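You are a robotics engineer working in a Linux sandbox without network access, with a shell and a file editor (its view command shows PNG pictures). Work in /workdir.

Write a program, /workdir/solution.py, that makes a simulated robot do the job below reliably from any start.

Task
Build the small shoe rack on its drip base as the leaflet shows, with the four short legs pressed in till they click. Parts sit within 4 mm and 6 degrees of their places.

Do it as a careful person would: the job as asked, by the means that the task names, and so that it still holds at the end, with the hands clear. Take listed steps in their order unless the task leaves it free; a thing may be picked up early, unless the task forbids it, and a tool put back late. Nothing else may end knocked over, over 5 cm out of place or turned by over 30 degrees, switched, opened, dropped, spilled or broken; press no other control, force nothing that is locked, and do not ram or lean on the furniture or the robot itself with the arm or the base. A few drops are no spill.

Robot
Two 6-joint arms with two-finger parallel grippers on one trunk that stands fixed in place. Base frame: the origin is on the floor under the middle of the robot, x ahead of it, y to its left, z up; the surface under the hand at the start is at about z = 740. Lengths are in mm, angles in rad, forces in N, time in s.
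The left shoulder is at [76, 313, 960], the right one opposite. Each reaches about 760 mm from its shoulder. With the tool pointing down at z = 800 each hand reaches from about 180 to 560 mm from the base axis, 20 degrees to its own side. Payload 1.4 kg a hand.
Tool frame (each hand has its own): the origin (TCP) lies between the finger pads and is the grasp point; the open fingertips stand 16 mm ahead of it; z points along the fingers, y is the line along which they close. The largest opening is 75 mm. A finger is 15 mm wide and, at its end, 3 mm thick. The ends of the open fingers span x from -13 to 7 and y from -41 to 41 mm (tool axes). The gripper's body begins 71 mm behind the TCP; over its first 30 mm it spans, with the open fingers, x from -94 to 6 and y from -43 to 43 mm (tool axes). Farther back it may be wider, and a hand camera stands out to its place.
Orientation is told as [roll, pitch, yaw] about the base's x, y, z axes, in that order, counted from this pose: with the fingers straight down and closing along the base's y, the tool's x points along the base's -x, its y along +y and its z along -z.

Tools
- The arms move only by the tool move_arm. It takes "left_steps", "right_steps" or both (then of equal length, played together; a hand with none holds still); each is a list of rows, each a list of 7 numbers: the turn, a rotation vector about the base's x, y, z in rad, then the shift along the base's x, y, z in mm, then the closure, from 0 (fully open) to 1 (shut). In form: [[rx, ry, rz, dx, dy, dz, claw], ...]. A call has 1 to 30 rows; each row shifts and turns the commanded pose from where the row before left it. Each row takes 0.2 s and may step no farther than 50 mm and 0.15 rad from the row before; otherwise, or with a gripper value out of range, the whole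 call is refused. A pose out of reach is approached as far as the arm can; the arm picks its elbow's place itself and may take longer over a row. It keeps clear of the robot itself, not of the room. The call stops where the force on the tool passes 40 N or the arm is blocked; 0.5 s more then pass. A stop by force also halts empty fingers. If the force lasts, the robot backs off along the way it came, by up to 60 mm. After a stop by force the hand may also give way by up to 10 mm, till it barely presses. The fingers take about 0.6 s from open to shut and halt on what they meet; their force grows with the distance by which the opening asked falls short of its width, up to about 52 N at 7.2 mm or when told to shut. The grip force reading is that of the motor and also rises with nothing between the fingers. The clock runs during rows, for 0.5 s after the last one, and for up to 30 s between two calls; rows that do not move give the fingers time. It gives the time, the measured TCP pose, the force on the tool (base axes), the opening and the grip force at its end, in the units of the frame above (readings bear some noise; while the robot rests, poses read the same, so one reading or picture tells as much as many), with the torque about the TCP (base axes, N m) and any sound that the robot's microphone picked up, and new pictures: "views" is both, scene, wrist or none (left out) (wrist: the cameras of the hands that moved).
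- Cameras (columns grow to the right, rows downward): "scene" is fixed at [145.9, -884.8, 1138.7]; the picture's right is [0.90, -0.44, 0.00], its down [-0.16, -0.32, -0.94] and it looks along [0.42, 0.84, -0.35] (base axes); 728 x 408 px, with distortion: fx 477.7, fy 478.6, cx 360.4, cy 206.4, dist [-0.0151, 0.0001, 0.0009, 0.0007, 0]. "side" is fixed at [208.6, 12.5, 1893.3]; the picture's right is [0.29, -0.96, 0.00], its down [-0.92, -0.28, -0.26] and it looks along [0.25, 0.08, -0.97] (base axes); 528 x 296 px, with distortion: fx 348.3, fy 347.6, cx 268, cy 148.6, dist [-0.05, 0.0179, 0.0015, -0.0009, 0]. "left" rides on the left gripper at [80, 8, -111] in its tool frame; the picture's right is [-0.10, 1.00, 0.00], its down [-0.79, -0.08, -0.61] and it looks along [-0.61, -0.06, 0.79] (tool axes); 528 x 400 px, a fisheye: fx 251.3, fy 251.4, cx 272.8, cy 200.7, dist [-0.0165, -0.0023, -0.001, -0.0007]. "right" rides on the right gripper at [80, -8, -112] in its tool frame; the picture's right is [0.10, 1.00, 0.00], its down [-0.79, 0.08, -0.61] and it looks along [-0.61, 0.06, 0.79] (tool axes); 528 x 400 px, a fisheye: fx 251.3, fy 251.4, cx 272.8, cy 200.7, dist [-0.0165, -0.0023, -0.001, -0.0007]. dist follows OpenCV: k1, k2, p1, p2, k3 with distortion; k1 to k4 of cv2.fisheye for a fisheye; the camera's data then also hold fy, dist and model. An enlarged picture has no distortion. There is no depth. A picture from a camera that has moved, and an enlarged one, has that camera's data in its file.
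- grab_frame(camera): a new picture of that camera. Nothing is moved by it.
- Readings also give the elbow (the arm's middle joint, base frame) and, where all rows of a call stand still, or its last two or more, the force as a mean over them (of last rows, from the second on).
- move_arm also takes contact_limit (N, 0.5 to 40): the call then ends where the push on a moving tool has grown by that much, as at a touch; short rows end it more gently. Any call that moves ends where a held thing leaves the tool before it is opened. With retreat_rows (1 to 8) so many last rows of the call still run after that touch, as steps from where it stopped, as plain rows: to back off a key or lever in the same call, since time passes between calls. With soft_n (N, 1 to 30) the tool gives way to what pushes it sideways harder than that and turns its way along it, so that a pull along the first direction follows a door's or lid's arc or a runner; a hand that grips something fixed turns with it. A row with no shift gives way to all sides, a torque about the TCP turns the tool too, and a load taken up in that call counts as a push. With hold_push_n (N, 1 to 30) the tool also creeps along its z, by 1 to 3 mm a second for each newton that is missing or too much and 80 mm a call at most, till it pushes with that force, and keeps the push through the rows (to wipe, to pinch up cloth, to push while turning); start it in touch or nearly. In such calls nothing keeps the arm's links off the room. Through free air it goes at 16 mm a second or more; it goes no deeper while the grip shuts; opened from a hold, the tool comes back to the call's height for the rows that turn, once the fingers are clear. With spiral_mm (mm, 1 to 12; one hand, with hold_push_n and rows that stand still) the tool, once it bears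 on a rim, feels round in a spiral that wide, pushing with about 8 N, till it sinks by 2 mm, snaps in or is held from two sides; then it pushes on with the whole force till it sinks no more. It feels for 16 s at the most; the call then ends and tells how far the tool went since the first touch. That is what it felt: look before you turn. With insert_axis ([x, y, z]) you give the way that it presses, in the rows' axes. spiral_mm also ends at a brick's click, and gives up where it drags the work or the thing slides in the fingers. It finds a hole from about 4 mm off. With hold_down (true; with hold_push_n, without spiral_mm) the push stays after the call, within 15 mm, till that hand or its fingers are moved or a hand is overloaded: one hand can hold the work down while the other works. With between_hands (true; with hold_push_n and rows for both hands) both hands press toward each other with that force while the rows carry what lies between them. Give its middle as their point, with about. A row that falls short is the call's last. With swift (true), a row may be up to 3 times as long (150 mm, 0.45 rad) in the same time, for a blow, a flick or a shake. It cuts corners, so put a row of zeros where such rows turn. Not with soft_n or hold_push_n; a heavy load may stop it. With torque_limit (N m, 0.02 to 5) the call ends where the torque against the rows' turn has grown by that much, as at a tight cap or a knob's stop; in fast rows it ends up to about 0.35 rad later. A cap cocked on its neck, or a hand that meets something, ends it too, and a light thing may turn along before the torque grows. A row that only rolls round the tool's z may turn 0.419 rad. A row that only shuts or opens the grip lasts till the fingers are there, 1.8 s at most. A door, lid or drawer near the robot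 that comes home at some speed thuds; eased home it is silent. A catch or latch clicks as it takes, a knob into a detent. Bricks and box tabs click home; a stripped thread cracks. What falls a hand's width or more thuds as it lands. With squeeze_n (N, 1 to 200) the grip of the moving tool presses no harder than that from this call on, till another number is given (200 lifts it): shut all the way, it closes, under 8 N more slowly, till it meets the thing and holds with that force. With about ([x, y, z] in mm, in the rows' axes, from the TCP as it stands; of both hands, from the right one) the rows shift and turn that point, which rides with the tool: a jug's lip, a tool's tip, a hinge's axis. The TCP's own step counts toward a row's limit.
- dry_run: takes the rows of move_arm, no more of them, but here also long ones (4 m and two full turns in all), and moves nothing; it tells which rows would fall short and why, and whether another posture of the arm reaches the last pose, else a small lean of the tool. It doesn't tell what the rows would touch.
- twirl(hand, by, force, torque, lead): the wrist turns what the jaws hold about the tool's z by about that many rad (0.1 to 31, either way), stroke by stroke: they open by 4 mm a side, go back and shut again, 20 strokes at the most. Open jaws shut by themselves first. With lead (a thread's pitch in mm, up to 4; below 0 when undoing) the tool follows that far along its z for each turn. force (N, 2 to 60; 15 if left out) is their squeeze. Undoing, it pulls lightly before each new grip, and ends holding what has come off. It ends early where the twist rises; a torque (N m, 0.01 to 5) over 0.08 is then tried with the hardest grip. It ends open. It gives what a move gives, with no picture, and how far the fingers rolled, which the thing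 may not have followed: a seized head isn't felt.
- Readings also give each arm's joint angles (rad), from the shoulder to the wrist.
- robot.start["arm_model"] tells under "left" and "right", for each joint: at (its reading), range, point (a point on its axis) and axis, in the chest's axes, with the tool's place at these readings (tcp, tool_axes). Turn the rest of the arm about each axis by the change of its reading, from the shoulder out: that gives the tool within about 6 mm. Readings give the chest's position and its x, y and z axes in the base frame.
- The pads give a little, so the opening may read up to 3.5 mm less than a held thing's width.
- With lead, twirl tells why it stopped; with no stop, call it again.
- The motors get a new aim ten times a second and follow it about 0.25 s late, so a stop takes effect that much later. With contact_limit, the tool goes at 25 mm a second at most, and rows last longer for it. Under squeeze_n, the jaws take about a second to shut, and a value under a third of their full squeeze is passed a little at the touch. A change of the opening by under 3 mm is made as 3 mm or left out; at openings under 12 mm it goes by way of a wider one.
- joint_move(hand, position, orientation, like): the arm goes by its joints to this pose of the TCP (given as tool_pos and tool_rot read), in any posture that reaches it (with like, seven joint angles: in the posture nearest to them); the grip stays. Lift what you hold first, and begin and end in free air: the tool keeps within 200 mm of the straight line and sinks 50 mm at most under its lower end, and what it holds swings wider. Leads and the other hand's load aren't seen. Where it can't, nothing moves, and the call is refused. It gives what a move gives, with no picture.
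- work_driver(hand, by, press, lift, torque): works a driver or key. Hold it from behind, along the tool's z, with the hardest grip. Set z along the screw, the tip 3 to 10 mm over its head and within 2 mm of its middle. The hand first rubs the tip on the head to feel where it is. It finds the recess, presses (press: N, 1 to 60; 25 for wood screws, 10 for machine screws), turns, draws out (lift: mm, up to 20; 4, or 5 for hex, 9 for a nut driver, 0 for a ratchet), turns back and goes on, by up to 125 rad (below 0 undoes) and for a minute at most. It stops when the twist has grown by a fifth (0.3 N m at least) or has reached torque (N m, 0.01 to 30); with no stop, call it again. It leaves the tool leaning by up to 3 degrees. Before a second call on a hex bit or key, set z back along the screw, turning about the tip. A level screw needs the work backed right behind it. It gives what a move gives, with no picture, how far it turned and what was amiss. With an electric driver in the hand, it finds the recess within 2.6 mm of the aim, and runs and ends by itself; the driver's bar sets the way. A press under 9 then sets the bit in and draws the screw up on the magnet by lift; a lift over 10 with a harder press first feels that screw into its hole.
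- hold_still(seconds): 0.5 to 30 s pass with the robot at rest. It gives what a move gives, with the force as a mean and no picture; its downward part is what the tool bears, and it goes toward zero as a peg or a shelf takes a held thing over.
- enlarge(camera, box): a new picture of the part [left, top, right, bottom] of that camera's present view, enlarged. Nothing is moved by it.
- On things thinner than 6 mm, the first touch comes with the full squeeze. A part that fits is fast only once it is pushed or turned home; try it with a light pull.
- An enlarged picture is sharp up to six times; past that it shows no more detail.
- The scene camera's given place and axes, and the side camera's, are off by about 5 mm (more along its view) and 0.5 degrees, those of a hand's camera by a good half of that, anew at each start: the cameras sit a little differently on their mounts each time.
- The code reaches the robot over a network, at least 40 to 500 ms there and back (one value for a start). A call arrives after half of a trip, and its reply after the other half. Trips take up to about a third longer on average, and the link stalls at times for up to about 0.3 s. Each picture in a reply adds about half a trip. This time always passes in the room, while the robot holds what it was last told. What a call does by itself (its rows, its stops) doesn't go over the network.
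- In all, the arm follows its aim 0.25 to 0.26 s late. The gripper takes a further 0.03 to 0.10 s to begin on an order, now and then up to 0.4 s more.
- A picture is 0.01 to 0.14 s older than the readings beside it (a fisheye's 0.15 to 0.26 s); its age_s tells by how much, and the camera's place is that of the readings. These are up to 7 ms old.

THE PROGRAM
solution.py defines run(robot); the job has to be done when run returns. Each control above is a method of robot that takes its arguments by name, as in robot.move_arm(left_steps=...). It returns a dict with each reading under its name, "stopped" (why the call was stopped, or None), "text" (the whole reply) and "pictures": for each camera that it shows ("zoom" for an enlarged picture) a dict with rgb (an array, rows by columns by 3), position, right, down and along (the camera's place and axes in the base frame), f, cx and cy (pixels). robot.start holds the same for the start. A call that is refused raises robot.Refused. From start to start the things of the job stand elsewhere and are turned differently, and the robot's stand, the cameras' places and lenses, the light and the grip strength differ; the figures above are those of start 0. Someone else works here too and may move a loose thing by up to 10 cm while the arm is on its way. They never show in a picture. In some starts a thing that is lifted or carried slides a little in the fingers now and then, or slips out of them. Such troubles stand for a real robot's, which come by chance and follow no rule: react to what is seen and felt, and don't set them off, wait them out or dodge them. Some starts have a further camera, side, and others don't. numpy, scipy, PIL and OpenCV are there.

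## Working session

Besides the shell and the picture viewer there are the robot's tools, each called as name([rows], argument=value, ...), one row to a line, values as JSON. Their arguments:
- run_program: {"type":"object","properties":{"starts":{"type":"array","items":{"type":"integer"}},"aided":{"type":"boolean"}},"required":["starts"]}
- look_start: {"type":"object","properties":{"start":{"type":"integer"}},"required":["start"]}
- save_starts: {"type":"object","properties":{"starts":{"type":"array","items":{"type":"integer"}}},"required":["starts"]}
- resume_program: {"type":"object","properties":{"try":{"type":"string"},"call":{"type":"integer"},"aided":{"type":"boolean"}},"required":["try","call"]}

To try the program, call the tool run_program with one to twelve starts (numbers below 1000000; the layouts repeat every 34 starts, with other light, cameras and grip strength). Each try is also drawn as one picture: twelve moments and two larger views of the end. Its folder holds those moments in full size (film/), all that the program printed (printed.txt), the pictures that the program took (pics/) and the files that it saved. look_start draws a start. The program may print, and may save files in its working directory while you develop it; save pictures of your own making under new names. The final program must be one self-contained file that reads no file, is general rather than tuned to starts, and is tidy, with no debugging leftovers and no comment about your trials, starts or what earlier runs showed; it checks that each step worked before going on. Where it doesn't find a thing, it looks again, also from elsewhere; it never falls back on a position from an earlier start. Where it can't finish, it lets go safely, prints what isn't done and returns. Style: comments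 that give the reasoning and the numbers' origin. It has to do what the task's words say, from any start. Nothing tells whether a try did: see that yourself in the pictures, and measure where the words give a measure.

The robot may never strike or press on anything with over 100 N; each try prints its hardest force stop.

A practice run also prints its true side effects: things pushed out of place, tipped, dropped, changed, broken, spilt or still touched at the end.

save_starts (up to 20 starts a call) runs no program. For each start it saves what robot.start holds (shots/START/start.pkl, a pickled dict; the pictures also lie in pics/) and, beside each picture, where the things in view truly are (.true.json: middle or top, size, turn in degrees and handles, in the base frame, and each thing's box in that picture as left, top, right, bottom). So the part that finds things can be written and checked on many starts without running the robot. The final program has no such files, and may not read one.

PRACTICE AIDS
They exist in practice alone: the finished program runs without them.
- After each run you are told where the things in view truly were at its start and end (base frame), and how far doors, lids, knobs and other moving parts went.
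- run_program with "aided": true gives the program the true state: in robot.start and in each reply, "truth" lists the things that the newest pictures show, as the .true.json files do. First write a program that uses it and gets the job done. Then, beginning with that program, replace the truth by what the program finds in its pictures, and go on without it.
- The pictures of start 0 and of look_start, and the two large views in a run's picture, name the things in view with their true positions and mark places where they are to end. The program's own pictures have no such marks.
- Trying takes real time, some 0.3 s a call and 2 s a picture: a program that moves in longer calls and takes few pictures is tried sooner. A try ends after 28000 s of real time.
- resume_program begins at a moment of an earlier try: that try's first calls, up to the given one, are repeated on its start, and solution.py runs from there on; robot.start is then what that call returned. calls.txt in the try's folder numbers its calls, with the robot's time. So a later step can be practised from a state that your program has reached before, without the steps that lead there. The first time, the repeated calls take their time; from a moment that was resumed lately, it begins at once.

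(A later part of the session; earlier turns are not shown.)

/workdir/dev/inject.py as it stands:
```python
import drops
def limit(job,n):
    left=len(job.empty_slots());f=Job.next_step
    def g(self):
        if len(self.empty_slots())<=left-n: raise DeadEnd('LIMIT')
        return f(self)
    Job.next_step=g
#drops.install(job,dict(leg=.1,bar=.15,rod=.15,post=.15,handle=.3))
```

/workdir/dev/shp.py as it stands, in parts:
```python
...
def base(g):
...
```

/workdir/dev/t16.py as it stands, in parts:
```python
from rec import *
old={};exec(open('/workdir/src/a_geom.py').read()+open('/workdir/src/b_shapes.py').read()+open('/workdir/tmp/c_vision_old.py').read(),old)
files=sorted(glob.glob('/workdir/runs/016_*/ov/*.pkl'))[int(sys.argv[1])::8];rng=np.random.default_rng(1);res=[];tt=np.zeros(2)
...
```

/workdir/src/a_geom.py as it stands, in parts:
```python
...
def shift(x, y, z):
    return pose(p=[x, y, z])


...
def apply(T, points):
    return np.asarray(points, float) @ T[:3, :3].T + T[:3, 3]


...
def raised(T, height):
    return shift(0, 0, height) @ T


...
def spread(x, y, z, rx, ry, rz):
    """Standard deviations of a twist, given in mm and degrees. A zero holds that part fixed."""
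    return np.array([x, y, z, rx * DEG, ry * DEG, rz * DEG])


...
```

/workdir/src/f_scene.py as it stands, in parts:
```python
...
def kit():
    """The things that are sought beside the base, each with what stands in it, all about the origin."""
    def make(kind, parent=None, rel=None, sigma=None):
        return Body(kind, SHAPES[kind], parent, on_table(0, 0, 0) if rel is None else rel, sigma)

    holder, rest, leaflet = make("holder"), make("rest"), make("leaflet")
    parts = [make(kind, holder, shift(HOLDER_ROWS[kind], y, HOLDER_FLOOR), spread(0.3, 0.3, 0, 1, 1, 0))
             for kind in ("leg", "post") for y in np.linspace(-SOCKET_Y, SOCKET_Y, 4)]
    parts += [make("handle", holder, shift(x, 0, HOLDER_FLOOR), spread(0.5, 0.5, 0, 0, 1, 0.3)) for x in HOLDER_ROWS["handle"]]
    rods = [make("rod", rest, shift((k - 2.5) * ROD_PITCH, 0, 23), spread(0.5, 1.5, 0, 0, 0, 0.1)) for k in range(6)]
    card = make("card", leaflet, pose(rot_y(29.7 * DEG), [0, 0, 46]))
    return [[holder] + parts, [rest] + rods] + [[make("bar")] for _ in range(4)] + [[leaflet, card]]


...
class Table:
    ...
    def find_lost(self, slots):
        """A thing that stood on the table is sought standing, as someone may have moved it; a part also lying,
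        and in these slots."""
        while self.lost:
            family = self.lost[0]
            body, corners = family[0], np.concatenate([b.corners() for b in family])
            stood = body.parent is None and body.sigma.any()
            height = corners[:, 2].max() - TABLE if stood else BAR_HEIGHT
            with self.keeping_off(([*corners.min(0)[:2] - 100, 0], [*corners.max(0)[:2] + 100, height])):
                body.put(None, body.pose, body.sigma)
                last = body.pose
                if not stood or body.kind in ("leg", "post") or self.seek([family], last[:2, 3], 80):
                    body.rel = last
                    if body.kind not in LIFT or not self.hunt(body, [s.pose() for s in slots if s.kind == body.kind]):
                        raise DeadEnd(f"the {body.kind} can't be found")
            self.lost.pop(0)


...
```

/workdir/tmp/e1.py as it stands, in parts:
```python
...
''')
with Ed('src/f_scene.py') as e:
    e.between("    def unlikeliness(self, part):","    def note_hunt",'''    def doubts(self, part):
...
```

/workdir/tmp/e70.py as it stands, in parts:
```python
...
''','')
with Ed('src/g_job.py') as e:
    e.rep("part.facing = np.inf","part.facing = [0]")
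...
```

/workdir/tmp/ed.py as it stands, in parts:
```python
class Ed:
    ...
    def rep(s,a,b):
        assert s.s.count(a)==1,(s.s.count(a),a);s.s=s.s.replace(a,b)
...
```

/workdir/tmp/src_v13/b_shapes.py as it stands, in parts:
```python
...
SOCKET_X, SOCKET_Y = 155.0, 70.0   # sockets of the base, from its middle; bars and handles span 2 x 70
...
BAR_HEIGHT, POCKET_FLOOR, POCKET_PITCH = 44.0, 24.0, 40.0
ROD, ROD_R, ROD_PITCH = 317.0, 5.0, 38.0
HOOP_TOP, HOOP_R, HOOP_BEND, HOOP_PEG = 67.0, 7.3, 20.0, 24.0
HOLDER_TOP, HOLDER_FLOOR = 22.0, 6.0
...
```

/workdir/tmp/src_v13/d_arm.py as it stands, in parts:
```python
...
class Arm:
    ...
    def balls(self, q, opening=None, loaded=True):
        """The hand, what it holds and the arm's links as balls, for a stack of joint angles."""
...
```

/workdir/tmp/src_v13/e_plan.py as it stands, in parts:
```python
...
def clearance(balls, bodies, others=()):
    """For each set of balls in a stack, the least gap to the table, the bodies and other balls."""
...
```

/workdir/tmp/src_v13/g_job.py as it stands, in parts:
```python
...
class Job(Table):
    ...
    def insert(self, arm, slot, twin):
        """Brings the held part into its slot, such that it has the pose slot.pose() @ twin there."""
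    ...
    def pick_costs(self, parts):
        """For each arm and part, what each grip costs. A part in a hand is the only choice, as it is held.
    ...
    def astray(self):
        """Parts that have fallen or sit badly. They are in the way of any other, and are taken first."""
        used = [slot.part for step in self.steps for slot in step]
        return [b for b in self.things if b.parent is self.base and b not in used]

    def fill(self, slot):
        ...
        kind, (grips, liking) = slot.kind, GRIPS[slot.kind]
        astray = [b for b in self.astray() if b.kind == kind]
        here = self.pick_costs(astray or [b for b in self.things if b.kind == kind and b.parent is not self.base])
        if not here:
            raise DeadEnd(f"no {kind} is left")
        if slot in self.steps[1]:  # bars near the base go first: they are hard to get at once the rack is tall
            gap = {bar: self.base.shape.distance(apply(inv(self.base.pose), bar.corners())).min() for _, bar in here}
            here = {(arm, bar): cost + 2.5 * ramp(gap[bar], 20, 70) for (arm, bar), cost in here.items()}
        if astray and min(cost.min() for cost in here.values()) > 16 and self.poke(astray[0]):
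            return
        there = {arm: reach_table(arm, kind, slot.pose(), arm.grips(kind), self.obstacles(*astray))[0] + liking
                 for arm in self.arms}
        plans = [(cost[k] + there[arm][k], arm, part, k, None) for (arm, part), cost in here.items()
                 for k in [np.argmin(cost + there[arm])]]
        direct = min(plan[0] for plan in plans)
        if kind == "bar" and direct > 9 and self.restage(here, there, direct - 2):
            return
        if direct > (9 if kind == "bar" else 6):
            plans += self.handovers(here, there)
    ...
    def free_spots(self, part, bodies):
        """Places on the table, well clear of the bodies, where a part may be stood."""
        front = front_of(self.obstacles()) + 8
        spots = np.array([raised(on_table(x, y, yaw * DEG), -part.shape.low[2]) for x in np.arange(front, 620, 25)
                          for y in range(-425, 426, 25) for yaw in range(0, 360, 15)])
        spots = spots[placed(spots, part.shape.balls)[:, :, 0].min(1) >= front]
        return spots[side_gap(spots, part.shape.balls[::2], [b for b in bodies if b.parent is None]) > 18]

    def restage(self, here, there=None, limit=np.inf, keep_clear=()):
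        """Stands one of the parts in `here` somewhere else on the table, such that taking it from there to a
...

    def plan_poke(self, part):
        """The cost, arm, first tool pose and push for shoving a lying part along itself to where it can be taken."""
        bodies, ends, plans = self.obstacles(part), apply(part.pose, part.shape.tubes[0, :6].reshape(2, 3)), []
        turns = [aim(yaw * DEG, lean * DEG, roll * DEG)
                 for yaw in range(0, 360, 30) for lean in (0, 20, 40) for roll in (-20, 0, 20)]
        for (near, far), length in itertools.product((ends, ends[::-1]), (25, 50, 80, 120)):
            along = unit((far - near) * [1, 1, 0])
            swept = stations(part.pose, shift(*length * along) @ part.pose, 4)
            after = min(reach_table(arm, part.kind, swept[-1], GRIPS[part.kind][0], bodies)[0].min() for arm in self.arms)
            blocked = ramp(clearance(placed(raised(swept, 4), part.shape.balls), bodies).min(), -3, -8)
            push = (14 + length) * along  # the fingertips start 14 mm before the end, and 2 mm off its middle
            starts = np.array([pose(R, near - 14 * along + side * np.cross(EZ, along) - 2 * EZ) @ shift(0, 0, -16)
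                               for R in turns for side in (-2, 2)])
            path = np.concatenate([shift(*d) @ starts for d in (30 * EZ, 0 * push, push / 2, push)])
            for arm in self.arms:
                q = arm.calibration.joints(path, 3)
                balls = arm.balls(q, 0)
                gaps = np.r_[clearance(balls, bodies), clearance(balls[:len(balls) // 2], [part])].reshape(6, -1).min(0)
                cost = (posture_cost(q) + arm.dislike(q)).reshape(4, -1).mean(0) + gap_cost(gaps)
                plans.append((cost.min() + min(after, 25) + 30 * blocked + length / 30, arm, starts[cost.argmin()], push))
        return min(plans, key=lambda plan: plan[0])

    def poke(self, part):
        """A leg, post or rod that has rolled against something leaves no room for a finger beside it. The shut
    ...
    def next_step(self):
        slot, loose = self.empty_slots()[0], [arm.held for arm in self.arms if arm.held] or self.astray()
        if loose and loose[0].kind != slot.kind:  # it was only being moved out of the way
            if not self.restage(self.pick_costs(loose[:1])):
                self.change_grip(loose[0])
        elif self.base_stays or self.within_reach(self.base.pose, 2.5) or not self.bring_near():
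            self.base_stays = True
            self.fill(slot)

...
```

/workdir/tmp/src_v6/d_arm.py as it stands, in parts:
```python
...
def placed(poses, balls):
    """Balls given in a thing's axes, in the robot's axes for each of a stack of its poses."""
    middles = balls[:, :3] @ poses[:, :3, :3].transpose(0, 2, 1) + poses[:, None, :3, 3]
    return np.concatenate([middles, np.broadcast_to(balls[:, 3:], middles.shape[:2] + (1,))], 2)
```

View /workdir/tmp/a.png

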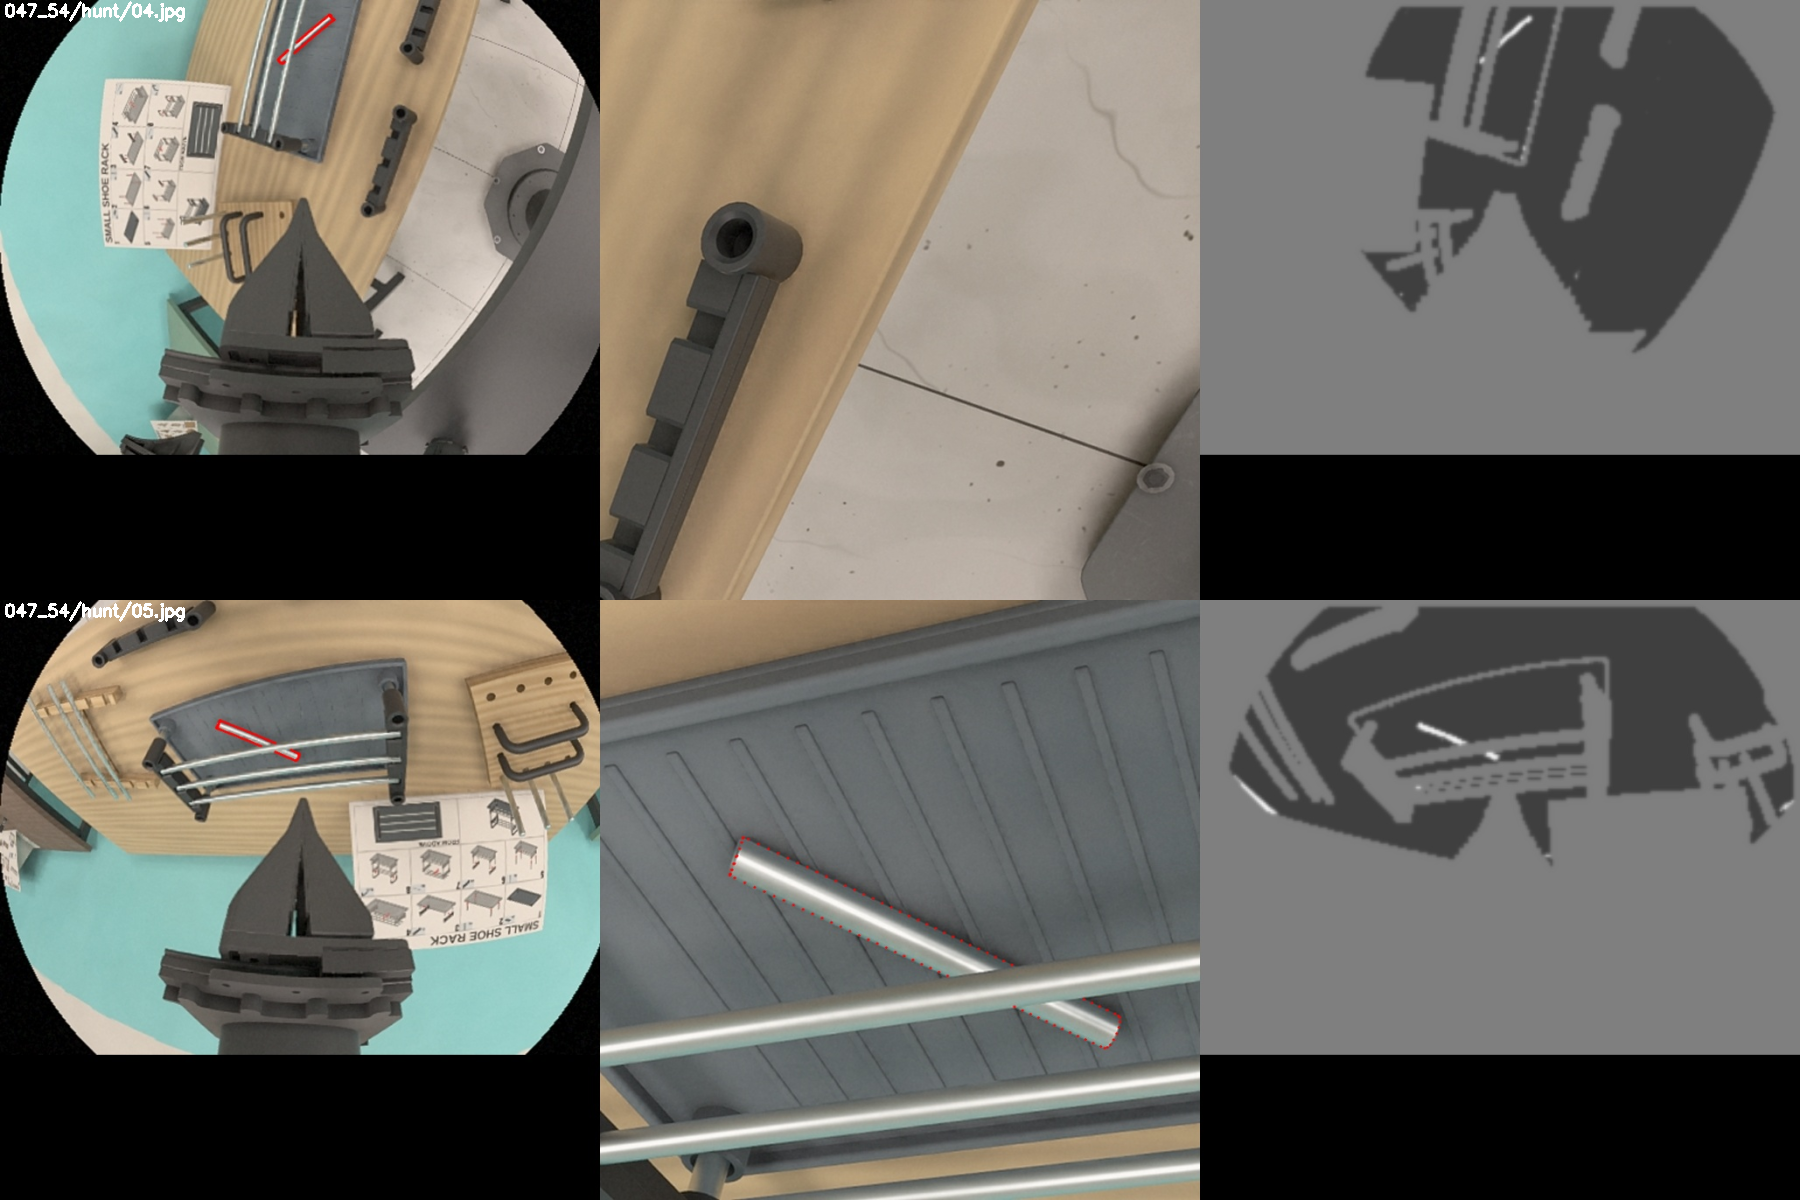

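```bash
cd /workdir && cat src/e_plan.py
```

```text
# ------------------------------------------------------------------------------------------------
# Planning: which hand takes which part by which grip, and by which way it gets there.
# ------------------------------------------------------------------------------------------------
FAR = 30.0      # mm: gaps wider than this aren't told apart
MARGIN = 7.0    # mm between each open finger and the part
FINGERTIPS = shift(0, 0, -15)  # a grip that keeps the fingers off the table under a thin part


def clearance(balls, bodies, others=()):
    """For each set of balls in a stack, the least gap to the table, the bodies and other balls."""
    points, radii = balls[..., :3], balls[..., 3]
    gaps = np.minimum(points[..., 2] - TABLE - radii, FAR)
    low, high = (points - radii[..., None]).min(1), (points + radii[..., None]).max(1)
    for body in bodies:
        T, shape = body.pose, body.shape
        middle, half = apply(T, (shape.low + shape.high) / 2), abs(T[:3, :3]) @ (shape.high - shape.low) / 2
        rows = np.flatnonzero(((low < middle + half + FAR) & (high > middle - half - FAR)).all(1))
        local = apply(inv(T), points[rows])
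        i, j = np.nonzero(norm(np.maximum(np.maximum(shape.low - local, local - shape.high), 0)) - radii[rows] < FAR)
        for k in range(0, len(i), 20000):
            a, b = i[k:k + 20000], j[k:k + 20000]
            gaps[rows[a], b] = np.minimum(gaps[rows[a], b], shape.distance(local[a, b]) - radii[rows[a], b])
    if len(others):
        reach = others[:, 3:] + FAR
        for k in np.flatnonzero(((low < (others[:, :3] + reach).max(0)) & (high > (others[:, :3] - reach).min(0))).all(1)):
            gaps[k] = np.minimum(gaps[k], (cdist(points[k], others[:, :3]) - others[:, 3]).min(1) - radii[k])
    return gaps.min(1)


def side_gap(poses, balls, bodies):
    """For a thing of balls at each of these poses, its least gap to the bodies as seen from above."""
    balls = placed(poses, balls)
    balls[..., 2] = TABLE + 500
    return clearance(balls, [Body("", block_shape(([*b.shape.low[:2], 0], [*b.shape.high[:2], 1000])), None, b.pose) for b in bodies])


def stand_gap(q):
    """The hand's gap to the room that the robot keeps it out of: its stand and the arm's foot.

    The sizes are those at which dry_run reports the robot's body; they hold to about 8 mm.
    """
    hand = np.array([[87, 0, -120, 10], [-3, -12, 8, 9], [-3, 12, 8, 9], [-44, 0, -166, 25]]
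                    + [[x, y, -76, 21] for x in (-78, -10) for y in (-30, 30)], float)
    x, y, z, radius = np.moveaxis(placed(forward(q, "left"), hand), 2, 0)
    foot = arm_foot("left")
    blocks = np.array([[x - 175, z - 861], [np.hypot(x - foot[0], y - foot[1]) - 65, z - 1040]])
    gaps = np.hypot(*np.maximum(blocks, 0).swapaxes(0, 1)) + np.minimum(blocks.max(1), 0)
    return (gaps.min(0) - radius).min(1)


def joint_room(q):
    return np.minimum(q - JOINT_LOW, JOINT_HIGH - q)


def posture_cost(q):
    """Grows as joints near their ends, the elbow gets straight and the hand nears the stand: no room is left
    there to correct. An elbow bent by 0.6 rad leaves 23 mm of reach, one bent by 0.25 only 4."""
    room = joint_room(q)
    good, cost = room.min(-1) > 0, np.full(q.shape[:-1], np.inf)
    q, room = q[good], room[good]
    cost[good] = (((0.12 / (room + 0.05)) ** 2 + 400 * np.maximum(0.04 - room, 0)).sum(1)
                  + 25 * ramp(q[:, 2] - FOREARM_RISE, 0.6, 0.25) ** 2 + 0.3 * q[:, 4] ** 2 + 0.05 * q[:, 5] ** 2 + gap_cost(stand_gap(q) / 2.5))
    return cost


def gap_cost(gap):
    """A gap of 3 mm is about what the hand may be off by after a look."""
    return np.where(gap > 0, (4 / np.maximum(gap - 1, 2)) ** 2 + 8 * np.maximum(3 - gap, 0), np.inf)


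def make_grips(kind):
    """The tool's poses in a part's axes, and how little each is liked.

    The fingers close across the part and lean along it. A lean of 20 to 40 degrees lays the longest
    line of the part on the pads, and lets the camera see the part's end.
    """
    grips = []
    for lean in range(-60, 81, 10):
        liking = ((lean - 30) / 45) ** 2
        if kind in ("leg", "post"):
            length, depths = (LEG, (9, 16)) if kind == "leg" else (POST, (20, 36))
            grips += [(pose(aim(0, lean * DEG), [0, 0, length - s]), liking + 0.5 * (s < 12)) for s in depths]
        elif kind == "rod" and -20 <= lean <= 60:
            grips += [(pose(aim(90 * DEG, lean * DEG), [0, y, 0]) @ shift(0, 0, -3), liking + (y / 40) ** 2)
                      for y in (-45, -20, 0)]
        elif kind == "bar" and -30 <= lean <= 60:
            grips += [(pose(aim(k * 90 * DEG, lean * DEG), [0, k * y, 27]), liking + (y / 40) ** 2)
                      for y in (-40, -20, 0, 20) for k in (-1, 1)]
        elif kind == "handle" and -20 <= lean <= 60:
            grips += [(pose(rot_y(side * DEG) @ aim(90 * DEG, lean * DEG), [0, y, HOOP_TOP]),
                       liking + (y / 45) ** 2 + (side / 60) ** 2) for y in (-35, 0, 35) for side in range(-60, 61, 15)]
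        elif kind == "base" and 0 <= lean <= 50:  # a boss, by the fingertips, which stay above the rim
            grips += [(pose(aim(yaw * DEG, lean * DEG), [x, y, 26]) @ shift(0, 0, -9), liking)
                      for x in (-SOCKET_X, SOCKET_X) for y in (-SOCKET_Y, SOCKET_Y) for yaw in range(0, 360, 20)]
    grips += [(grip, 10 + abs(lean) / 30) for lean in range(-40, 51, 10) for grip in spare_grips(kind, lean * DEG)]
    return np.array([g for g, _ in grips]), np.array([liking for _, liking in grips])


def spare_grips(kind, lean):
    """Grips for a part that has fallen and lies on its side, or upside down."""
    if kind in ("leg", "post"):
        length = SHAPES[kind].high[2]
        return [pose(aim(0, np.pi / 2 + lean), [0, 0, share * length]) @ FINGERTIPS for share in (0.2, 0.35, 0.5, 0.65, 0.8)]
    along = aim(90 * DEG, lean)
    if kind == "rod":
        return [pose(along, [0, y, 0]) @ FINGERTIPS for y in (-90, -45, 0)]
    if kind == "handle":
        return [pose(rot_y(side * DEG) @ along, [0, y, HOOP_TOP]) @ FINGERTIPS for y in (-35, 0, 35) for side in (-90, 90)]
    if kind == "bar":  # over its teeth, by the fingers' front halves, or else from below
        return [pose(rot_y(side * DEG) @ rot_z(end) @ along, [0, y * np.cos(end), 23]) @ shift(0, 0, -back)
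                for side, back in ((-90, 10), (90, 10), (180, 5)) for end in (0, np.pi) for y in (-44, -20, 20)]
    return []


def make_twins(kind):
    """The changes of a part's axes that leave it looking the same."""
    spins = np.arange(24) * 15 * DEG
    if kind in ("leg", "post"):
        flip = pose(rot_x(np.pi), [0, 0, LEG if kind == "leg" else POST])
        return np.array([end @ pose(rot_z(a)) for end in (np.eye(4), flip) for a in spins])
    if kind == "rod":
        return np.array([pose(rot_z(end) @ rot_y(a)) for end in (0, np.pi) for a in spins])
    return np.array([pose(rot_z(end)) for end in ((0,) if kind == "bar" else (0, np.pi))])


GRIPS = {kind: make_grips(kind) for kind in WIDTH}
TWINS = {kind: make_twins(kind) for kind in WIDTH}
LIFT = {"bar": 36, "leg": 34, "post": 34, "rod": 26, "handle": 34}  # out of a socket, and 12 mm more
# A loose bar rolls to face the pads as they shut, so the hand may take it leaning across it: degrees, cost.
ROLLS = {0: 0.0, -10: 1.5, 10: 1.5, -18: 3.0, 18: 3.0}


def reach_table(arm, kind, place, grips, bodies=None, loose=False):
    """For each grip, the cost of holding a part at `place` and of lifting it from there, and the twin of
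    `place` that gives it. Without bodies, only the joints count."""
    twins, extra = TWINS[kind], 0
    if loose and kind == "bar":
        twins = np.array([shift(0, 0, 23) @ pose(rot_y(a * DEG)) @ shift(0, 0, -23) for a in ROLLS])
        extra = np.c_[list(ROLLS.values())]
    tools = (place @ twins)[:, None] @ grips
    cost = np.full(tools.shape[:2], np.inf)
    q = inverse(tools, arm.side)
    near = (tools[..., 2, 2] < 0.3) & (joint_room(q)[..., [0, 1, 3, 4, 5]].min(-1) > -0.25)
    if near.any():
        cost[near] = sum(posture_cost(arm.calibration.joints(raised(tools[near], z), 2)) for z in (0, LIFT[kind])) / 2
    good = np.isfinite(cost)
    if bodies is not None and good.any():
        q = arm.calibration.joints(tools[good], 3)
        balls = arm.balls(q, WIDTH[kind] + 2 * MARGIN, loaded=False)
        gap = np.min([clearance(balls + [0, 0, z, 0], bodies) for z in (0, 18, LIFT[kind])], 0)
        cost[good] += gap_cost(gap) + arm.dislike(q)
    return (cost + extra).min(0), place @ twins[(cost + extra).argmin(0)]


def crowding(kind):
    """For each grip, a cost for taking up the half of the part that the other hand needs in a handover."""
    balls = placed(GRIPS[kind][0], hand_balls(WIDTH[kind]))
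    along = balls[..., 1] if kind in ("handle", "rod", "bar") else SHAPES[kind].high[2] / 2 - balls[..., 2]
    return np.maximum((along + balls[..., 3]).max(1) + 6, 0) / 10


def meeting_poses(side, bodies):
    """Tool poses in the free room before the chest, where both hands reach with ease, and their costs: a part
    that slips should fall on the table, and not far."""
    places = np.array([[[x, 0, z, 110]] for x in (330, 420, 500) for z in (900, 980, 1060, 1140)], float)
    gaps = clearance(places, bodies)
    places = places[gaps >= min(gaps.max(), 0), 0, :3]
    turns = [aim(-SIDE[side] * yaw * DEG, tilt * DEG) @ rot_z(roll * DEG)
             for yaw in range(0, 91, 15) for tilt in range(15, 106, 15) for roll in range(-105, 106, 15)]
    costs = (places[:, 2] - 900) / 300 + ramp(places[:, 0] - front_of(bodies), 60, 0)
    return np.array([pose(R, place) for place in places for R in turns]), np.repeat(costs, len(turns))


def front_of(bodies):
    """The least x to which the table is known to reach."""
    return min(b.corners()[:, 0].min() for b in bodies if b.parent is None)


def parked(arm):
    """Joint angles with the hand high up and off to its own side."""
    k = SIDE[arm.side]
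    return inverse(pose(aim(k * 10 * DEG, 30 * DEG), [350, k * 430, 1060]), arm.side)


def plan_handover(giver, taker, kind, grip, wanted, bodies):
    """The giver holds a part by `grip`; `wanted` is what each grip would cost the taker afterward.
    Returns the cost, the giver's pose, and the part's twin and the grip for the taker."""
    grips, opening = GRIPS[kind][0], WIDTH[kind] + 2 * MARGIN
    choice = [k for k in np.argsort(wanted + crowding(kind))[:24] if np.isfinite(wanted[k])]
    pairs = np.array(list(itertools.product(range(len(TWINS[kind])), choice)), int).reshape(-1, 2)
    relative = inv(grip) @ TWINS[kind][pairs[:, 0]] @ grips[pairs[:, 1]]
    balls = np.r_[hand_balls(WIDTH[kind]), hand_balls(opening)[:52]]
    cost = wanted[pairs[:, 1]]
    for width in (WIDTH[kind], opening):  # lifted by 2 m, the table doesn't count
        gap = clearance(placed(raised(relative, 2000), hand_balls(width)), [], balls + [0, 0, 2000, 0])
        cost = cost + gap_cost(gap - 3) / 2
    best = [k for k in np.argsort(cost)[:150] if np.isfinite(cost[k])]
    meetings, own = meeting_poses(giver.side, bodies)
    q = giver.calibration.joints(meetings, 2)
    own = own + posture_cost(q) + giver.dislike(q)
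    easy = np.argsort(own)[:min(225000 // max(len(best), 1), np.isfinite(own).sum())]  # as many as memory allows
    meetings, own = meetings[easy], own[easy]
    q = inverse(meetings[:, None] @ relative[best], taker.side)
    total = own[:, None] + cost[best] + posture_cost(q) + taker.dislike(q)
    order, results = np.argsort(total, None)[:np.isfinite(total).sum()], []
    ranks = np.unique(np.geomspace(1, 1e5, 600).astype(int)) - 1  # all of the best, ever fewer of the rest
    for i, j in zip(*np.unravel_index(order[ranks[ranks < len(order)]], total.shape)):
        if len(results) > 5 and total[i, j] > min(r[0] for r in results) - 1:
            break
        tools = meetings[i] @ relative[best[j]] @ np.array([np.eye(4), shift(0, 0, -45)])
        mine, theirs = giver.calibration.joints(meetings[i:i + 1]), taker.calibration.joints(tools)
        fixed, moving = giver.balls(mine, opening, loaded=False), taker.balls(theirs, opening)
        room = min(clearance(fixed, bodies).min(), clearance(moving, bodies).min(),
                   clearance(moving[:, -2 - LINKS:], [], fixed[0]).min(), clearance(fixed[:, -2 - LINKS:], [], moving[0]).min())
        if room > 20:  # a taker that has to get around the giver may find no way
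            coming = taker.balls(np.linspace(parked(taker), theirs[1], 15), opening)
            around_giver = 4 * (clearance(coming, [], fixed[0]).min() < 5)
            twin, k = pairs[best[j]]
            results.append((own[i] + cost[best[j]] + (posture_cost(theirs) + taker.dislike(theirs)).mean() + around_giver,
                            meetings[i], TWINS[kind][twin], grips[k]))
    return min(results, key=lambda r: r[0], default=(np.inf,))


def waypoints(arm, ends, count):
    """Joint angles through which a way between two ends may lead: poses above and behind them, and `count`
    random ones, each between the ends and around them."""
    rng, tools = np.random.default_rng(len(arm.shunned)), arm.calibration.true(ends)
    poses = [moved(T, np.r_[up * EZ - back * unit((T[:3, 3] - arm_foot(arm.side)) * [1, 1, 0]), 0, 0, 0])
             for T in tools for up, back in ((25, 0), (60, 0), (110, 0), (25, 40), (70, 70), (150, 50), (200, 120))]
    poses += [T @ shift(0, 0, -back) for T in tools for back in (40, 100)]
    steps = rng.normal([-20, 0, 50, 0, 0, 0], [60, 60, 50, 0.2, 0.2, 0.2], (count, 6)) * rng.uniform(0.2, 2, (count, 1))
    around = arm.calibration.joints(np.r_[poses, moved(tools[np.arange(count) % 2], steps)])
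    between = ends[0] + rng.random((count, 1)) * (ends[1] - ends[0])
    between += rng.normal([0, -0.3, -0.1, 0, 0, 0], [0.2, 0.25, 0.3, 0.4, 0.2, 0.3], (count, 6))
    return np.clip(np.r_[around, between], JOINT_LOW + 0.03, JOINT_HIGH - 0.03)


def hazard(arm, q, bodies):
    """How ill the held part would fall at these joint angles: off the table's front, out of reach, or far down."""
    if not arm.held:
        return np.zeros(len(q))
    x, _, z = placed(arm.calibration.true(q) @ arm.grip.rel @ arm.held.rel, arm.held.shape.balls).T[:3]
    return 6 * ramp(x.min(0) - front_of(bodies), 90, -30) ** 2 + 2 * ramp(x.mean(0), 600, 720) + (z.min(0) - TABLE) / 150


def cheapest(costs, passable, rounds):
    """The cheapest passable chain of legs from node 0 to node 1, or None. Only the legs of the chain that
    is the cheapest so far are checked; blocked ones are struck from the costs."""
    for _ in range(rounds):
        before, route = dijkstra(costs, indices=0, return_predecessors=True)[1], [1]
        if before[1] < 0:
            break
        while route[0]:
            route.insert(0, before[route[0]])
        for a, b in zip(route, route[1:]):
            if not passable(a, b):
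                costs[a] *= 1.03  # the other legs from there are likely blocked as well
                costs[a, b] = costs[b, a] = 0
                break
        else:
            return route
    return None


def plan_route(arm, goal, bodies, fixed, opening=None):
    """Corners (joint angles) of a free way from where the arm is to `goal`: the shortest and safest through
    some waypoints, checked leg by leg, and as far from the bodies and the fixed balls as can be. None if there is none."""
    ends = np.array([arm.q, goal])
    levers = np.array([500, 500, 400, 250, 200, 130])  # mm that the hand moves for one rad of each joint

    def gaps(q):
        balls = arm.balls(q, opening)
        load = balls[:, len(hand_balls(0)):-LINKS]  # the robot's body doesn't reach past x = 150
        return np.minimum(np.minimum(clearance(balls, bodies, fixed), stand_gap(q) - 6),
                          (load[..., 0] - load[..., 3]).min(1, initial=np.inf) - 150)

    def free(q, wanted):
        """Near the ends, the gap has only to grow from what it is there."""
        return gaps(q) >= np.minimum((tight + wanted / 130 * cdist(q * levers, ends * levers)).min(1), wanted)

    tight = gaps(ends) - 1.5
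    for wanted, count in ((20, 30), (11, 60), (4, 120)):
        nodes = waypoints(arm, ends, count)
        nodes = np.r_[ends, nodes[free(nodes, wanted)]]
        lengths = cdist(nodes * levers, nodes * levers)
        costs, risks = 40 + lengths, hazard(arm, nodes, bodies)
        passable = functools.cache(lambda a, b: free(np.linspace(nodes[a], nodes[b], 4 + int(lengths[a, b] / 14)), wanted).all())
        route = cheapest(costs, passable, 5 * count)
        if route:
            return nodes[cheapest(costs * (1 + (risks + risks[:, None]) / 2), passable, 5 * count) or route]
    return None


def eased(arm, corners):
    """Rows along the corners that start and end each leg gently, so that no corner is cut."""
    path = []
    for a, b in zip(corners, corners[1:]):
        balls = arm.balls(np.linspace(a, b, 6))[..., :3]
        length, done = max(norm(np.diff(balls, axis=0)).max(1).sum(), 1e-3), 0.0
        while done < length:
            done += min(7 + 0.7 * done, 5 + 0.45 * (length - done), 45)
            path.append(a + (b - a) * min(done / length, 1))
    return path
```

```bash
cd /workdir && python3 - <<'EOF'
import sys;sys.path.insert(0,'/workdir/tmp')
from ed import Ed
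with Ed('src/b_shapes.py') as e:
    e.rep("ROD, ROD_R, ROD_PITCH = 317.0, 5.0, 38.0\n","ROD, ROD_R = 317.0, 5.0\nNOTCHES = np.array([shift(x, 0, 23) for x in np.linspace(-95, 95, 6)])  # where the rods lie on their rest\n")
with Ed('src/f_scene.py') as e:
    e.rep('rods = [make("rod", rest, shift((k - 2.5) * ROD_PITCH, 0, 23), spread(0.5, 1.5, 0, 0, 0, 0.1)) for k in range(6)]','rods = [make("rod", rest, notch, spread(0.5, 1.5, 0, 0, 0, 0.1)) for notch in NOTCHES]')
with Ed('src/g_job.py') as e:
    e.rep('''        if astray and min(cost.min() for cost in here.values()) > 16 and self.poke(astray[0]):
            return
''','')
    e.rep('''        """Places on the table, well clear of the bodies, where a part may be stood."""
''','''        """Places on the table, well clear of the bodies, where a part may be stood; a rod would roll there."""
        if part.kind == "rod":
            spots = np.array([b.pose @ notch for b in bodies if b.kind == "rest" for notch in NOTCHES]).reshape(-1, 4, 4)
            return spots[clearance(placed(raised(spots, 6), part.shape.balls), bodies) > 2]
''')
    e.rep('''    def plan_poke(self, part):''','''    def uncover(self, part):
        """A part that has fallen under the lower shelf is out of reach. The nearest rod over it is laid back on
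        its rest, and is put in again later. Tells whether that could be done."""
        points = apply(inv(self.base.pose), apply(part.pose, part.shape.balls[:, :3]))
        gaps = {slot: abs(points[:, 1].mean() - slot.y) for slot in self.steps[2] if slot.part
                and ((abs(points[:, :2] - [0, slot.y]) < [SOCKET_X, 55]).all(1) & (points[:, 2] < slot.z - TABLE)).any()}
        if not gaps:
            return False
        slot = min(gaps, key=gaps.get)
        try:
            return self.restage(self.pick_costs([slot.part]))
        finally:
            if slot.part.parent is not self.base:
                slot.part = None

    def plan_poke(self, part):''')
    e.rep('''        if loose and loose[0].kind != slot.kind:  # it was only being moved out of the way
''','''        hemmed_in = loose and min(cost.min() for cost in self.pick_costs(loose[:1]).values()) > 16
        if hemmed_in and (self.uncover(loose[0]) or self.poke(loose[0])):
            return
        if loose and loose[0].kind != slot.kind:  # it is only to be moved out of the way
''')
EOF
grep -n "ROD_PITCH" -r src dev/*.py | head; ls runs/047_start54/ck | head -3; cat src/d_arm.py
```

```text
0316_744.6.pkl
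0326_767.5.pkl
0345_821.2.pkl

# ------------------------------------------------------------------------------------------------
# Moving: the readings are off by some mm and degrees, and the joints are soft and have friction.
# ------------------------------------------------------------------------------------------------
class Trouble(Exception):
    """A step didn't go as it was meant to."""


class Missing(Trouble):
    """A thing doesn't show where it should."""

    def __init__(self, body, what="isn't where it was"):
        super().__init__(f"the {body.kind} {what}")
        self.body = body


class Dropped(Missing):
    """A part has slipped out of the fingers."""


class Reversed(Trouble):
    """A bar shows to be another way round than it seemed."""


class Stopped(Trouble):
    """The robot has ended a move by itself."""


class DeadEnd(Trouble):
    """Trying again won't help."""


class Calibration:
    """Learns from each look where the tool truly is for given joint readings (a Gaussian process).

    The error is the sum of offsets in the joints, in the room's axes and in the tool's axes, of a
    part that changes smoothly with the posture, and of a small one that holds only near here and now.
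    """
    JOINTS = np.array([0.7, 0.7, 0.7, 2, 2, 2]) * DEG
    ROOM, TOOL = spread(4, 4, 4, 2, 2, 2), spread(2, 2, 2, 1, 1, 1)
    SMOOTH, LOCAL = spread(1.5, 1.5, 1.5, 0.4, 0.4, 0.4), spread(0.8, 0.8, 0.8, 0.2, 0.2, 0.2)
    KEEP = 60  # looks

    def __init__(self, side):
        self.side, self.looks = side, []
        self.solve()

    def features(self, frames):
        R = frames[-1][..., :3, :3]
        tool = np.block([[R, 0 * R], [0 * R, R]])
        room = np.broadcast_to(np.diag(self.ROOM), tool.shape)
        return np.concatenate([jacobian(frames) * self.JOINTS, room, tool * self.TOOL], -1)

    def likeness(self, q, age):
        """Covariance of the smooth and the local part between these postures and the looks'."""
        apart, ages = cdist(q, self.q, "sqeuclidean"), np.arange(len(self.q))[::-1]
        return (np.exp(-apart / 1.0)[..., None] * self.SMOOTH**2
                + np.exp(-apart / 0.1 - abs(np.reshape(age, (-1, 1)) - ages) / 4)[..., None] * self.LOCAL**2)

    def covariance(self, q, age):
        blocks = np.einsum("abi,ij->aibj", self.likeness(q, age), np.eye(6)).reshape(6 * len(q), 6 * len(self.q))
        return blocks + self.features(arm_frames(q, self.side)).reshape(-1, 18) @ self.F.T

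    def solve(self):
        n = len(self.looks)
        self.q = np.array([look[0] for look in self.looks]).reshape(n, 6)
        self.F = self.features(arm_frames(self.q, self.side)).reshape(-1, 18)
        K = self.covariance(self.q, np.arange(n)[::-1])
        for k, look in enumerate(self.looks):
            K[6 * k:6 * k + 6, 6 * k:6 * k + 6] += look[2]
        self.inverse = np.linalg.inv(K)
        self.weights = self.inverse @ np.ravel([look[1] for look in self.looks])

    def add(self, q, true, covariance):
        """A look: the tool's true pose, and its covariance as a twist in the tool's axes. The first looks
        start from far off and have few things to go by, so they count for less."""
        axes, more = np.kron(np.eye(2), true[:3, :3]), 1 + 15 / (1 + len(self.looks)) ** 2
        noise = axes @ covariance @ axes.T + np.diag((more * spread(0.2, 0.2, 0.2, 0.06, 0.06, 0.06)) ** 2)
        self.looks = self.looks[1 - self.KEEP:] + [(q, way(forward(q, self.side), true), noise)]
        self.solve()

    def sway(self):
        """How the looks' errors would change if all things were shifted (x, y) or turned over the table."""
        A = np.zeros((len(self.q), 6, 3))
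        A[:, 0, 0] = A[:, 1, 1] = A[:, 5, 2] = 1
        A[:, :3, 2] = np.cross(EZ, forward(self.q, self.side)[:, :3, 3])
        return A.reshape(-1, 3)

    def follow_room(self, change):
        errors = (self.sway() @ change).reshape(-1, 6)
        self.looks = [(q, error + more, noise) for (q, error, noise), more in zip(self.looks, errors)]
        self.solve()

    def error(self, q, frames):
        near = (self.likeness(q.reshape(-1, 6), 0) * self.weights.reshape(-1, 6)).sum(1)
        return self.features(frames) @ (self.F.T @ self.weights) + near.reshape(q.shape)

    def true(self, q):
        frames = arm_frames(q, self.side)
        return moved(frames[-1], self.error(q, frames))

    def joints(self, T, rounds=4):
        """The readings at which the tool truly has these poses."""
        q = inverse(T, self.side)
        for _ in range(rounds):
            q = inverse(moved(T, -self.error(q, arm_frames(q, self.side))), self.side)
        return q

    def doubt(self, q):
        """Standard deviations of the tool's true pose, as a twist in its own axes."""
        frames = arm_frames(q, self.side)
        F, k = self.features(frames), self.covariance(q[None], 0)
        C = F @ F.T + np.diag(self.SMOOTH**2 + self.LOCAL**2) - k @ self.inverse @ k.T
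        axes = np.kron(np.eye(2), frames[-1][:3, :3])
        return np.sqrt(np.diag(axes.T @ C @ axes))


class Arm:
    """One arm with its hand and camera. Poses given to it and taken from it are true ones."""
    # From hysteresis loops and from presses on the table: the part of a command that friction swallows,
    # the gears' slack that the readings don't show (both rad), and the joints' stiffness (N mm per rad).
    FRICTION = np.array([4, 13, 8.5, 7, 7.5, 7]) / 1000
    SLACK = np.array([2.8, 0, 0, 0, 1.8, 1]) / 1000
    STIFFNESS = np.array([80, 80, 80, 40, 10, 10]) * 1000.0
    SAG = spread(4, 4, 10, 0.6, 0.6, 0.6)  # how far the tool may rest off its command in free air
    # Swings of the command, in units of FRICTION, that die away and leave each joint amid its play.
    SHAKE = np.outer([1.7, 1.7, -1.45, -1.45, 1.2, 1.2, -1, -1, 0.8, 0.8, -0.6, -0.6, 0], [1, 1, -1, 1, 1, 1])

    def __init__(self, robot, side):
        self.robot, self.side, self.calibration = robot, side, Calibration(side)
        self.hand = Body("hand")
        self.eye = Body("eye", None, self.hand, MOUNT[side], spread(1.6, 1.6, 3.5, 0.3, 0.3, 0.3))
        self.eye.wood = wood_tones(robot.start["pictures"][side])
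        self.grip = Body("grip", None, self.hand)  # how the held part has shifted between the pads
        self.held, self.opening, self.clicked, self.lag = None, 75.0, False, np.zeros(6)
        self.goal, self.shunned = None, []  # joint angles: where it was last sent, and where things went wrong
        self.view = View(robot.start["pictures"][side], self.eye)
        self.take_in(robot.start)
        locate([self.view], [self.hand], [self.eye])  # the fingers in the picture tell how the camera sits
        self.eye.put(self.hand, self.eye.rel, np.zeros(6))
        self.command, self.bias, self.play = forward(self.q, side), np.zeros(6), np.zeros(6)

    def take_in(self, reply):
        self.reply, self.q = reply, inverse(read_pose(reply, self.side), self.side) - self.lag
        self.width, self.has_looked = reply[self.side + "_grip_width"], False
        self.hand.shape = HandShape(self.width)
        self.reckon()

    def reckon(self):
        self.hand.put(None, self.calibration.true(self.q), 1.5 * self.calibration.doubt(self.q))

    @property
    def pose(self):
        return self.hand.rel

    def balls(self, q, opening=None, loaded=True):
        """The hand, what it holds and the arm's links as balls, for a stack of joint angles."""
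        tool = hand_balls(self.width if opening is None else opening)
        if loaded and self.held:
            part = self.held.shape.balls
            tool = np.r_[tool, np.c_[apply(self.grip.rel @ self.held.rel, part[:, :3]), part[:, 3]]]
        frames, true = arm_frames(q, self.side), self.calibration.true(q)
        return np.concatenate([placed(true, tool), placed(true @ np.linalg.solve(frames[-1], frames[3]), WRIST_BALLS),
                               placed(frames[2], FOREARM_BALLS), placed(frames[1], UPPER_ARM_BALLS)], 1)

    def grips(self, kind):
        """The grips on a part of this kind; for the held part, as it has shifted between the pads."""
        return GRIPS[kind][0] @ inv(self.grip.rel) if self.held else GRIPS[kind][0]

    def name_grip(self):
        """Takes the held part to be in the nearest of the listed grips, and shifted from there. Returns its number."""
        T, grips = self.grip.rel @ self.held.rel, GRIPS[self.held.kind][0]
        k = np.argmin([norm(untwist(T @ grip) / spread(1, 1, 1, 1, 0.5, 1)) for grip in grips])
        self.held.put(self.grip, inv(grips[k]), np.zeros(6))
        self.grip.put(self.hand, T @ grips[k], self.grip.sigma)
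        return k

    def dislike(self, q):
        """A cost for postures within about half a rad of those that went wrong, so that a new try differs."""
        return sum(3 * np.exp(-norm(q - bad) ** 2 / 0.3) for bad in self.shunned)

    def aims(self, angles):
        """The commands for these joint angles. The bias is a shift in the room's axes and a turn in the tool's."""
        return shift(*self.bias[:3]) @ forward(np.array(angles), self.side) @ pose(turn(self.bias[3:]))

    def learn(self, missing):
        """Adds to the bias what the joints are missing, but no more than 12 mm or 2 degrees at a time."""
        now, wanted = forward(np.array([self.q, self.q + missing]), self.side)
        more = np.r_[way(now, wanted)[:3], untwist(inv(now) @ wanted)[3:]]
        self.bias = self.bias + more / max(1, norm(more[:3]) / 12, norm(more[3:]) / (2 * DEG))

    def send(self, commands):
        """Plays these commanded poses, one a row; rows that would be too long are split."""
        rows = []
        for T in commands:
            step = way(self.command, T)
            n = int(max(norm(step[:3]) / 49, norm(step[3:]) / 0.145)) + 1
            rows += [[*(step[3:] / n).tolist(), *(step[:3] / n).tolist(), 1 - self.opening / 75.5]] * n
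            self.command = T
        for k in range(0, len(rows), 30):
            self.heed(self.robot.move_arm(**{self.side + "_steps": rows[k:k + 30]}))

    def heed(self, reply):
        """Takes in the reply to a move, and raises what went wrong in it."""
        self.take_in(reply)
        self.clicked |= "snap" in reply["text"]
        if reply["stopped"]:  # the robot goes on from where it has stopped
            self.command, self.bias, self.play = read_pose(reply, self.side), np.zeros(6), np.zeros(6)
        if self.held and self.width < WIDTH[self.held.kind] - 5:  # the pads give by 3.5 mm at the most
            part, self.held = self.held, None
            part.put(None, part.pose, np.zeros(6))
            raise Dropped(part, "slipped out of the fingers")
        if reply["stopped"]:
            raise Stopped(f"the {self.side} arm was stopped: {reply['stopped']}")

    def lead(self, q, force):
        """The command's lead over q that makes the tool push with this force."""
        return jacobian(arm_frames(q, self.side))[:3].T @ np.array(force, float) / self.STIFFNESS

    def follow(self, path, force=(0, 0, 0), learn=0.6, rest=1):
        """Goes through these joint angles. Each joint's command leads by its friction, in the way that
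        it moves; what is still missing at the end goes into the bias, by the share `learn`."""
        angles, before = [], self.q
        for q in path:
            self.play = np.clip(self.play + (q - before) / 0.0015, -1, 1)
            angles.append(q + self.play * (self.FRICTION + self.SLACK) + self.lead(q, force))
            before = q
        self.lag = self.play * self.SLACK
        self.send(self.aims(angles + angles[-1:] * rest))
        if learn and norm(way(forward(path[-1], self.side), forward(self.q, self.side))[:3]) > 25:
            self.relax()
            raise Trouble(f"the {self.side} arm fell short")
        self.learn(learn * abs(self.play) * (path[-1] - self.q))

    def line(self, T, step=8.0, **how):
        """Moves the tool straight to T, by `step` mm a row."""
        v = way(self.pose, T)
        n = int(max(norm(v[:3]), 200 * norm(v[3:])) / step) + 1
        self.follow(self.calibration.joints(stations(self.pose, T, n)), **how)

    def enter(self, T):
        """Moves straight to T between things, in two halves. Held back by one, it leaves the way it came.
        Friction alone may leave it 10 mm off, but not at a second go."""
        start = self.pose
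        for goal in stations(start, T, 2):
            for limit in (8, 10):
                self.line(goal, step=5)
                if norm(way(self.pose, goal)[:3]) < limit:
                    break
            else:
                self.relax()
                self.line(start, learn=0)
                raise Trouble(f"something is in the {self.side} hand's way")

    def shake(self, T, force=(0, 0, 0), learn=0.75, size=1.0):
        q = self.calibration.joints(T)
        self.play, self.lag = np.zeros(6), np.zeros(6)
        self.send(self.aims(q + self.lead(q, force) + size * self.SHAKE * (self.FRICTION + self.SLACK)))
        self.learn(learn * (q - self.q))

    def miss(self, T, points):
        """How far (level, upright) these points of the tool's axes are from where T would have them."""
        off = apply(T, points) - apply(self.pose, points)
        return norm(off[:, :2]).max(), abs(off[:, 2]).max()

    def settle(self, T, points=((0, 0, 0),), within=0.8, tries=3):
        """Comes to rest at T in free air."""
        for _ in range(tries):
            level, upright = self.miss(T, points)
            if level < within and upright < 3 * within:
                break
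            self.shake(T)

    def set_opening(self, opening):
        if opening != self.opening:
            self.opening = opening
            self.send([self.command] * 4)

    def set_empty_fingers(self, opening):
        before = self.opening
        self.set_opening(opening)
        if self.width > opening + 5:
            self.set_opening(max(before, self.width + 10))
            raise Trouble(f"something is between the {self.side} hand's fingers")

    def relax(self):
        """Takes away any push by commanding the place where the arm is, and forgets what a contact has added
        to the bias. Rows only add to the robot's command; joint_move sets it, whatever it has become."""
        self.bias, self.play = np.clip(self.bias, -self.SAG, self.SAG), np.zeros(6)
        T = self.aims(self.q)
        try:
            reply = self.robot.joint_move(hand=self.side, position=T[:3, 3].tolist(),
                                          orientation=Rotation.from_matrix(T[:3, :3] @ DOWN).as_euler("xyz").tolist(),
                                          like=list(self.reply[self.side + "_joint angles"]))
        except self.robot.Refused:
            self.send(stations(self.command, T, 3))
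        else:
            self.command = T
            self.heed(reply)
```

```bash
cd /workdir && sed -i 's/if not stood or body.kind in ("leg", "post") or self.seek/if not stood or body.kind in ("leg", "post", "rod") or self.seek/' src/f_scene.py && echo 047 > dev/from.txt && sed -i 's/^#drops.install.*/limit(job,1)\n&/' dev/inject.py && cat dev/inject.py | tail -3; head -3 runs/047_start54/calls.txt | cut -c1-150; tail -2 runs/047_start54/calls.txt | cut -c1-150
```

```text
    Job.next_step=g
limit(job,1)
#drops.install(job,dict(leg=.1,bar=.15,rod=.15,post=.15,handle=.3))
1 2.5 s move_arm
2 9.1 s move_arm
3 10.3 s move_arm
385 928.4 s joint_move
386 932.6 s move_arm
```

resume_program(try="047_start54", call=326, aided=true)

```text
start 54: the program ran to its end; ended at 914 s after 59 calls; force stops 0; side effects: none; picture: runs/048_start54/film.png
truly, at the start (base frame, mm): drip base middle [595.0, -110.0, 754.0], turned -85.0 degrees; long post middle [622.0, 382.0, 811.0], turned -64.0 degrees; long post middle [643.0, 340.0, 811.0], turned -64.0 degrees; long post middle [664.0, 299.0, 811.0], turned -64.0 degrees; long post middle [684.0, 257.0, 811.0], turned -64.0 degrees; side bar middle [368.0, 11.0, 762.0], turned 2.0 degrees; side bar middle [388.0, -219.0, 762.0], turned 178.0 degrees; shelf rod middle [556.0, -363.0, 763.0], turned -14.0 degrees; shelf rod middle [546.0, -400.0, 763.0], turned -14.0 degrees; shelf rod middle [537.0, -437.0, 763.0], turned -14.0 degrees; side bar middle [426.0, 45.0, 762.0], turned 168.0 degrees; side bar middle [437.0, -185.0, 762.0], turned 6.0 degrees; shelf rod middle [528.0, -474.0, 763.0], turned -14.0 degrees; shelf rod middle [519.0, -510.0, 763.0], turned -14.0 degrees; shelf rod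 middle [510.0, -547.0, 763.0], turned -14.0 degrees; hoop handle middle [541.0, 264.0, 784.0], turned 26.0 degrees
truly, at the end (base frame, mm): drip base middle [595.0, -110.0, 754.0], turned -85.0 degrees; long post middle [678.0, -258.0, 877.0], turned 129.0 degrees; long post middle [642.0, 340.0, 811.0], turned -64.0 degrees; long post middle [663.0, 298.0, 811.0], turned -64.0 degrees; long post middle [683.0, 256.0, 811.0], turned -64.0 degrees; side bar middle [368.0, 11.0, 762.0], turned 2.0 degrees; side bar middle [388.0, -219.0, 762.0], turned 178.0 degrees; shelf rod middle [594.0, -109.0, 817.0], turned 95.0 degrees; shelf rod middle [634.0, -107.0, 817.0], turned 95.0 degrees; shelf rod middle [537.0, -436.0, 763.0], turned -14.0 degrees; side bar middle [608.0, -264.0, 810.0], turned 95.0 degrees; side bar middle [581.0, 45.0, 810.0], turned -85.0 degrees; shelf rod middle [528.0, -473.0, 763.0], turned -14.0 degrees; shelf rod middle [554.0, -113.0, 817.0], turned 95.0 degrees; shelf rod middle [510.0, -547.0, 763.0], turned -14.0 degrees; hoop handle middle [540.0, 263.0, 784.0], turned 26.0 degrees
                                                                                                                                                                                                                                                                                                                                                                                                                                                                                                                                                                                                                                                                                                                                                                                                                                                                                                                                                                                                                                                                                                                                                                                                                                                                                                          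                                                                                                                                                                                                                                                                                                                                                                                                                                                                                                                                                                                                                                                                                                                                                                                                                                                                                                                                                                                                                                                                                                                                                                                                                                                                         DeadEnd('LIMIT')
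```

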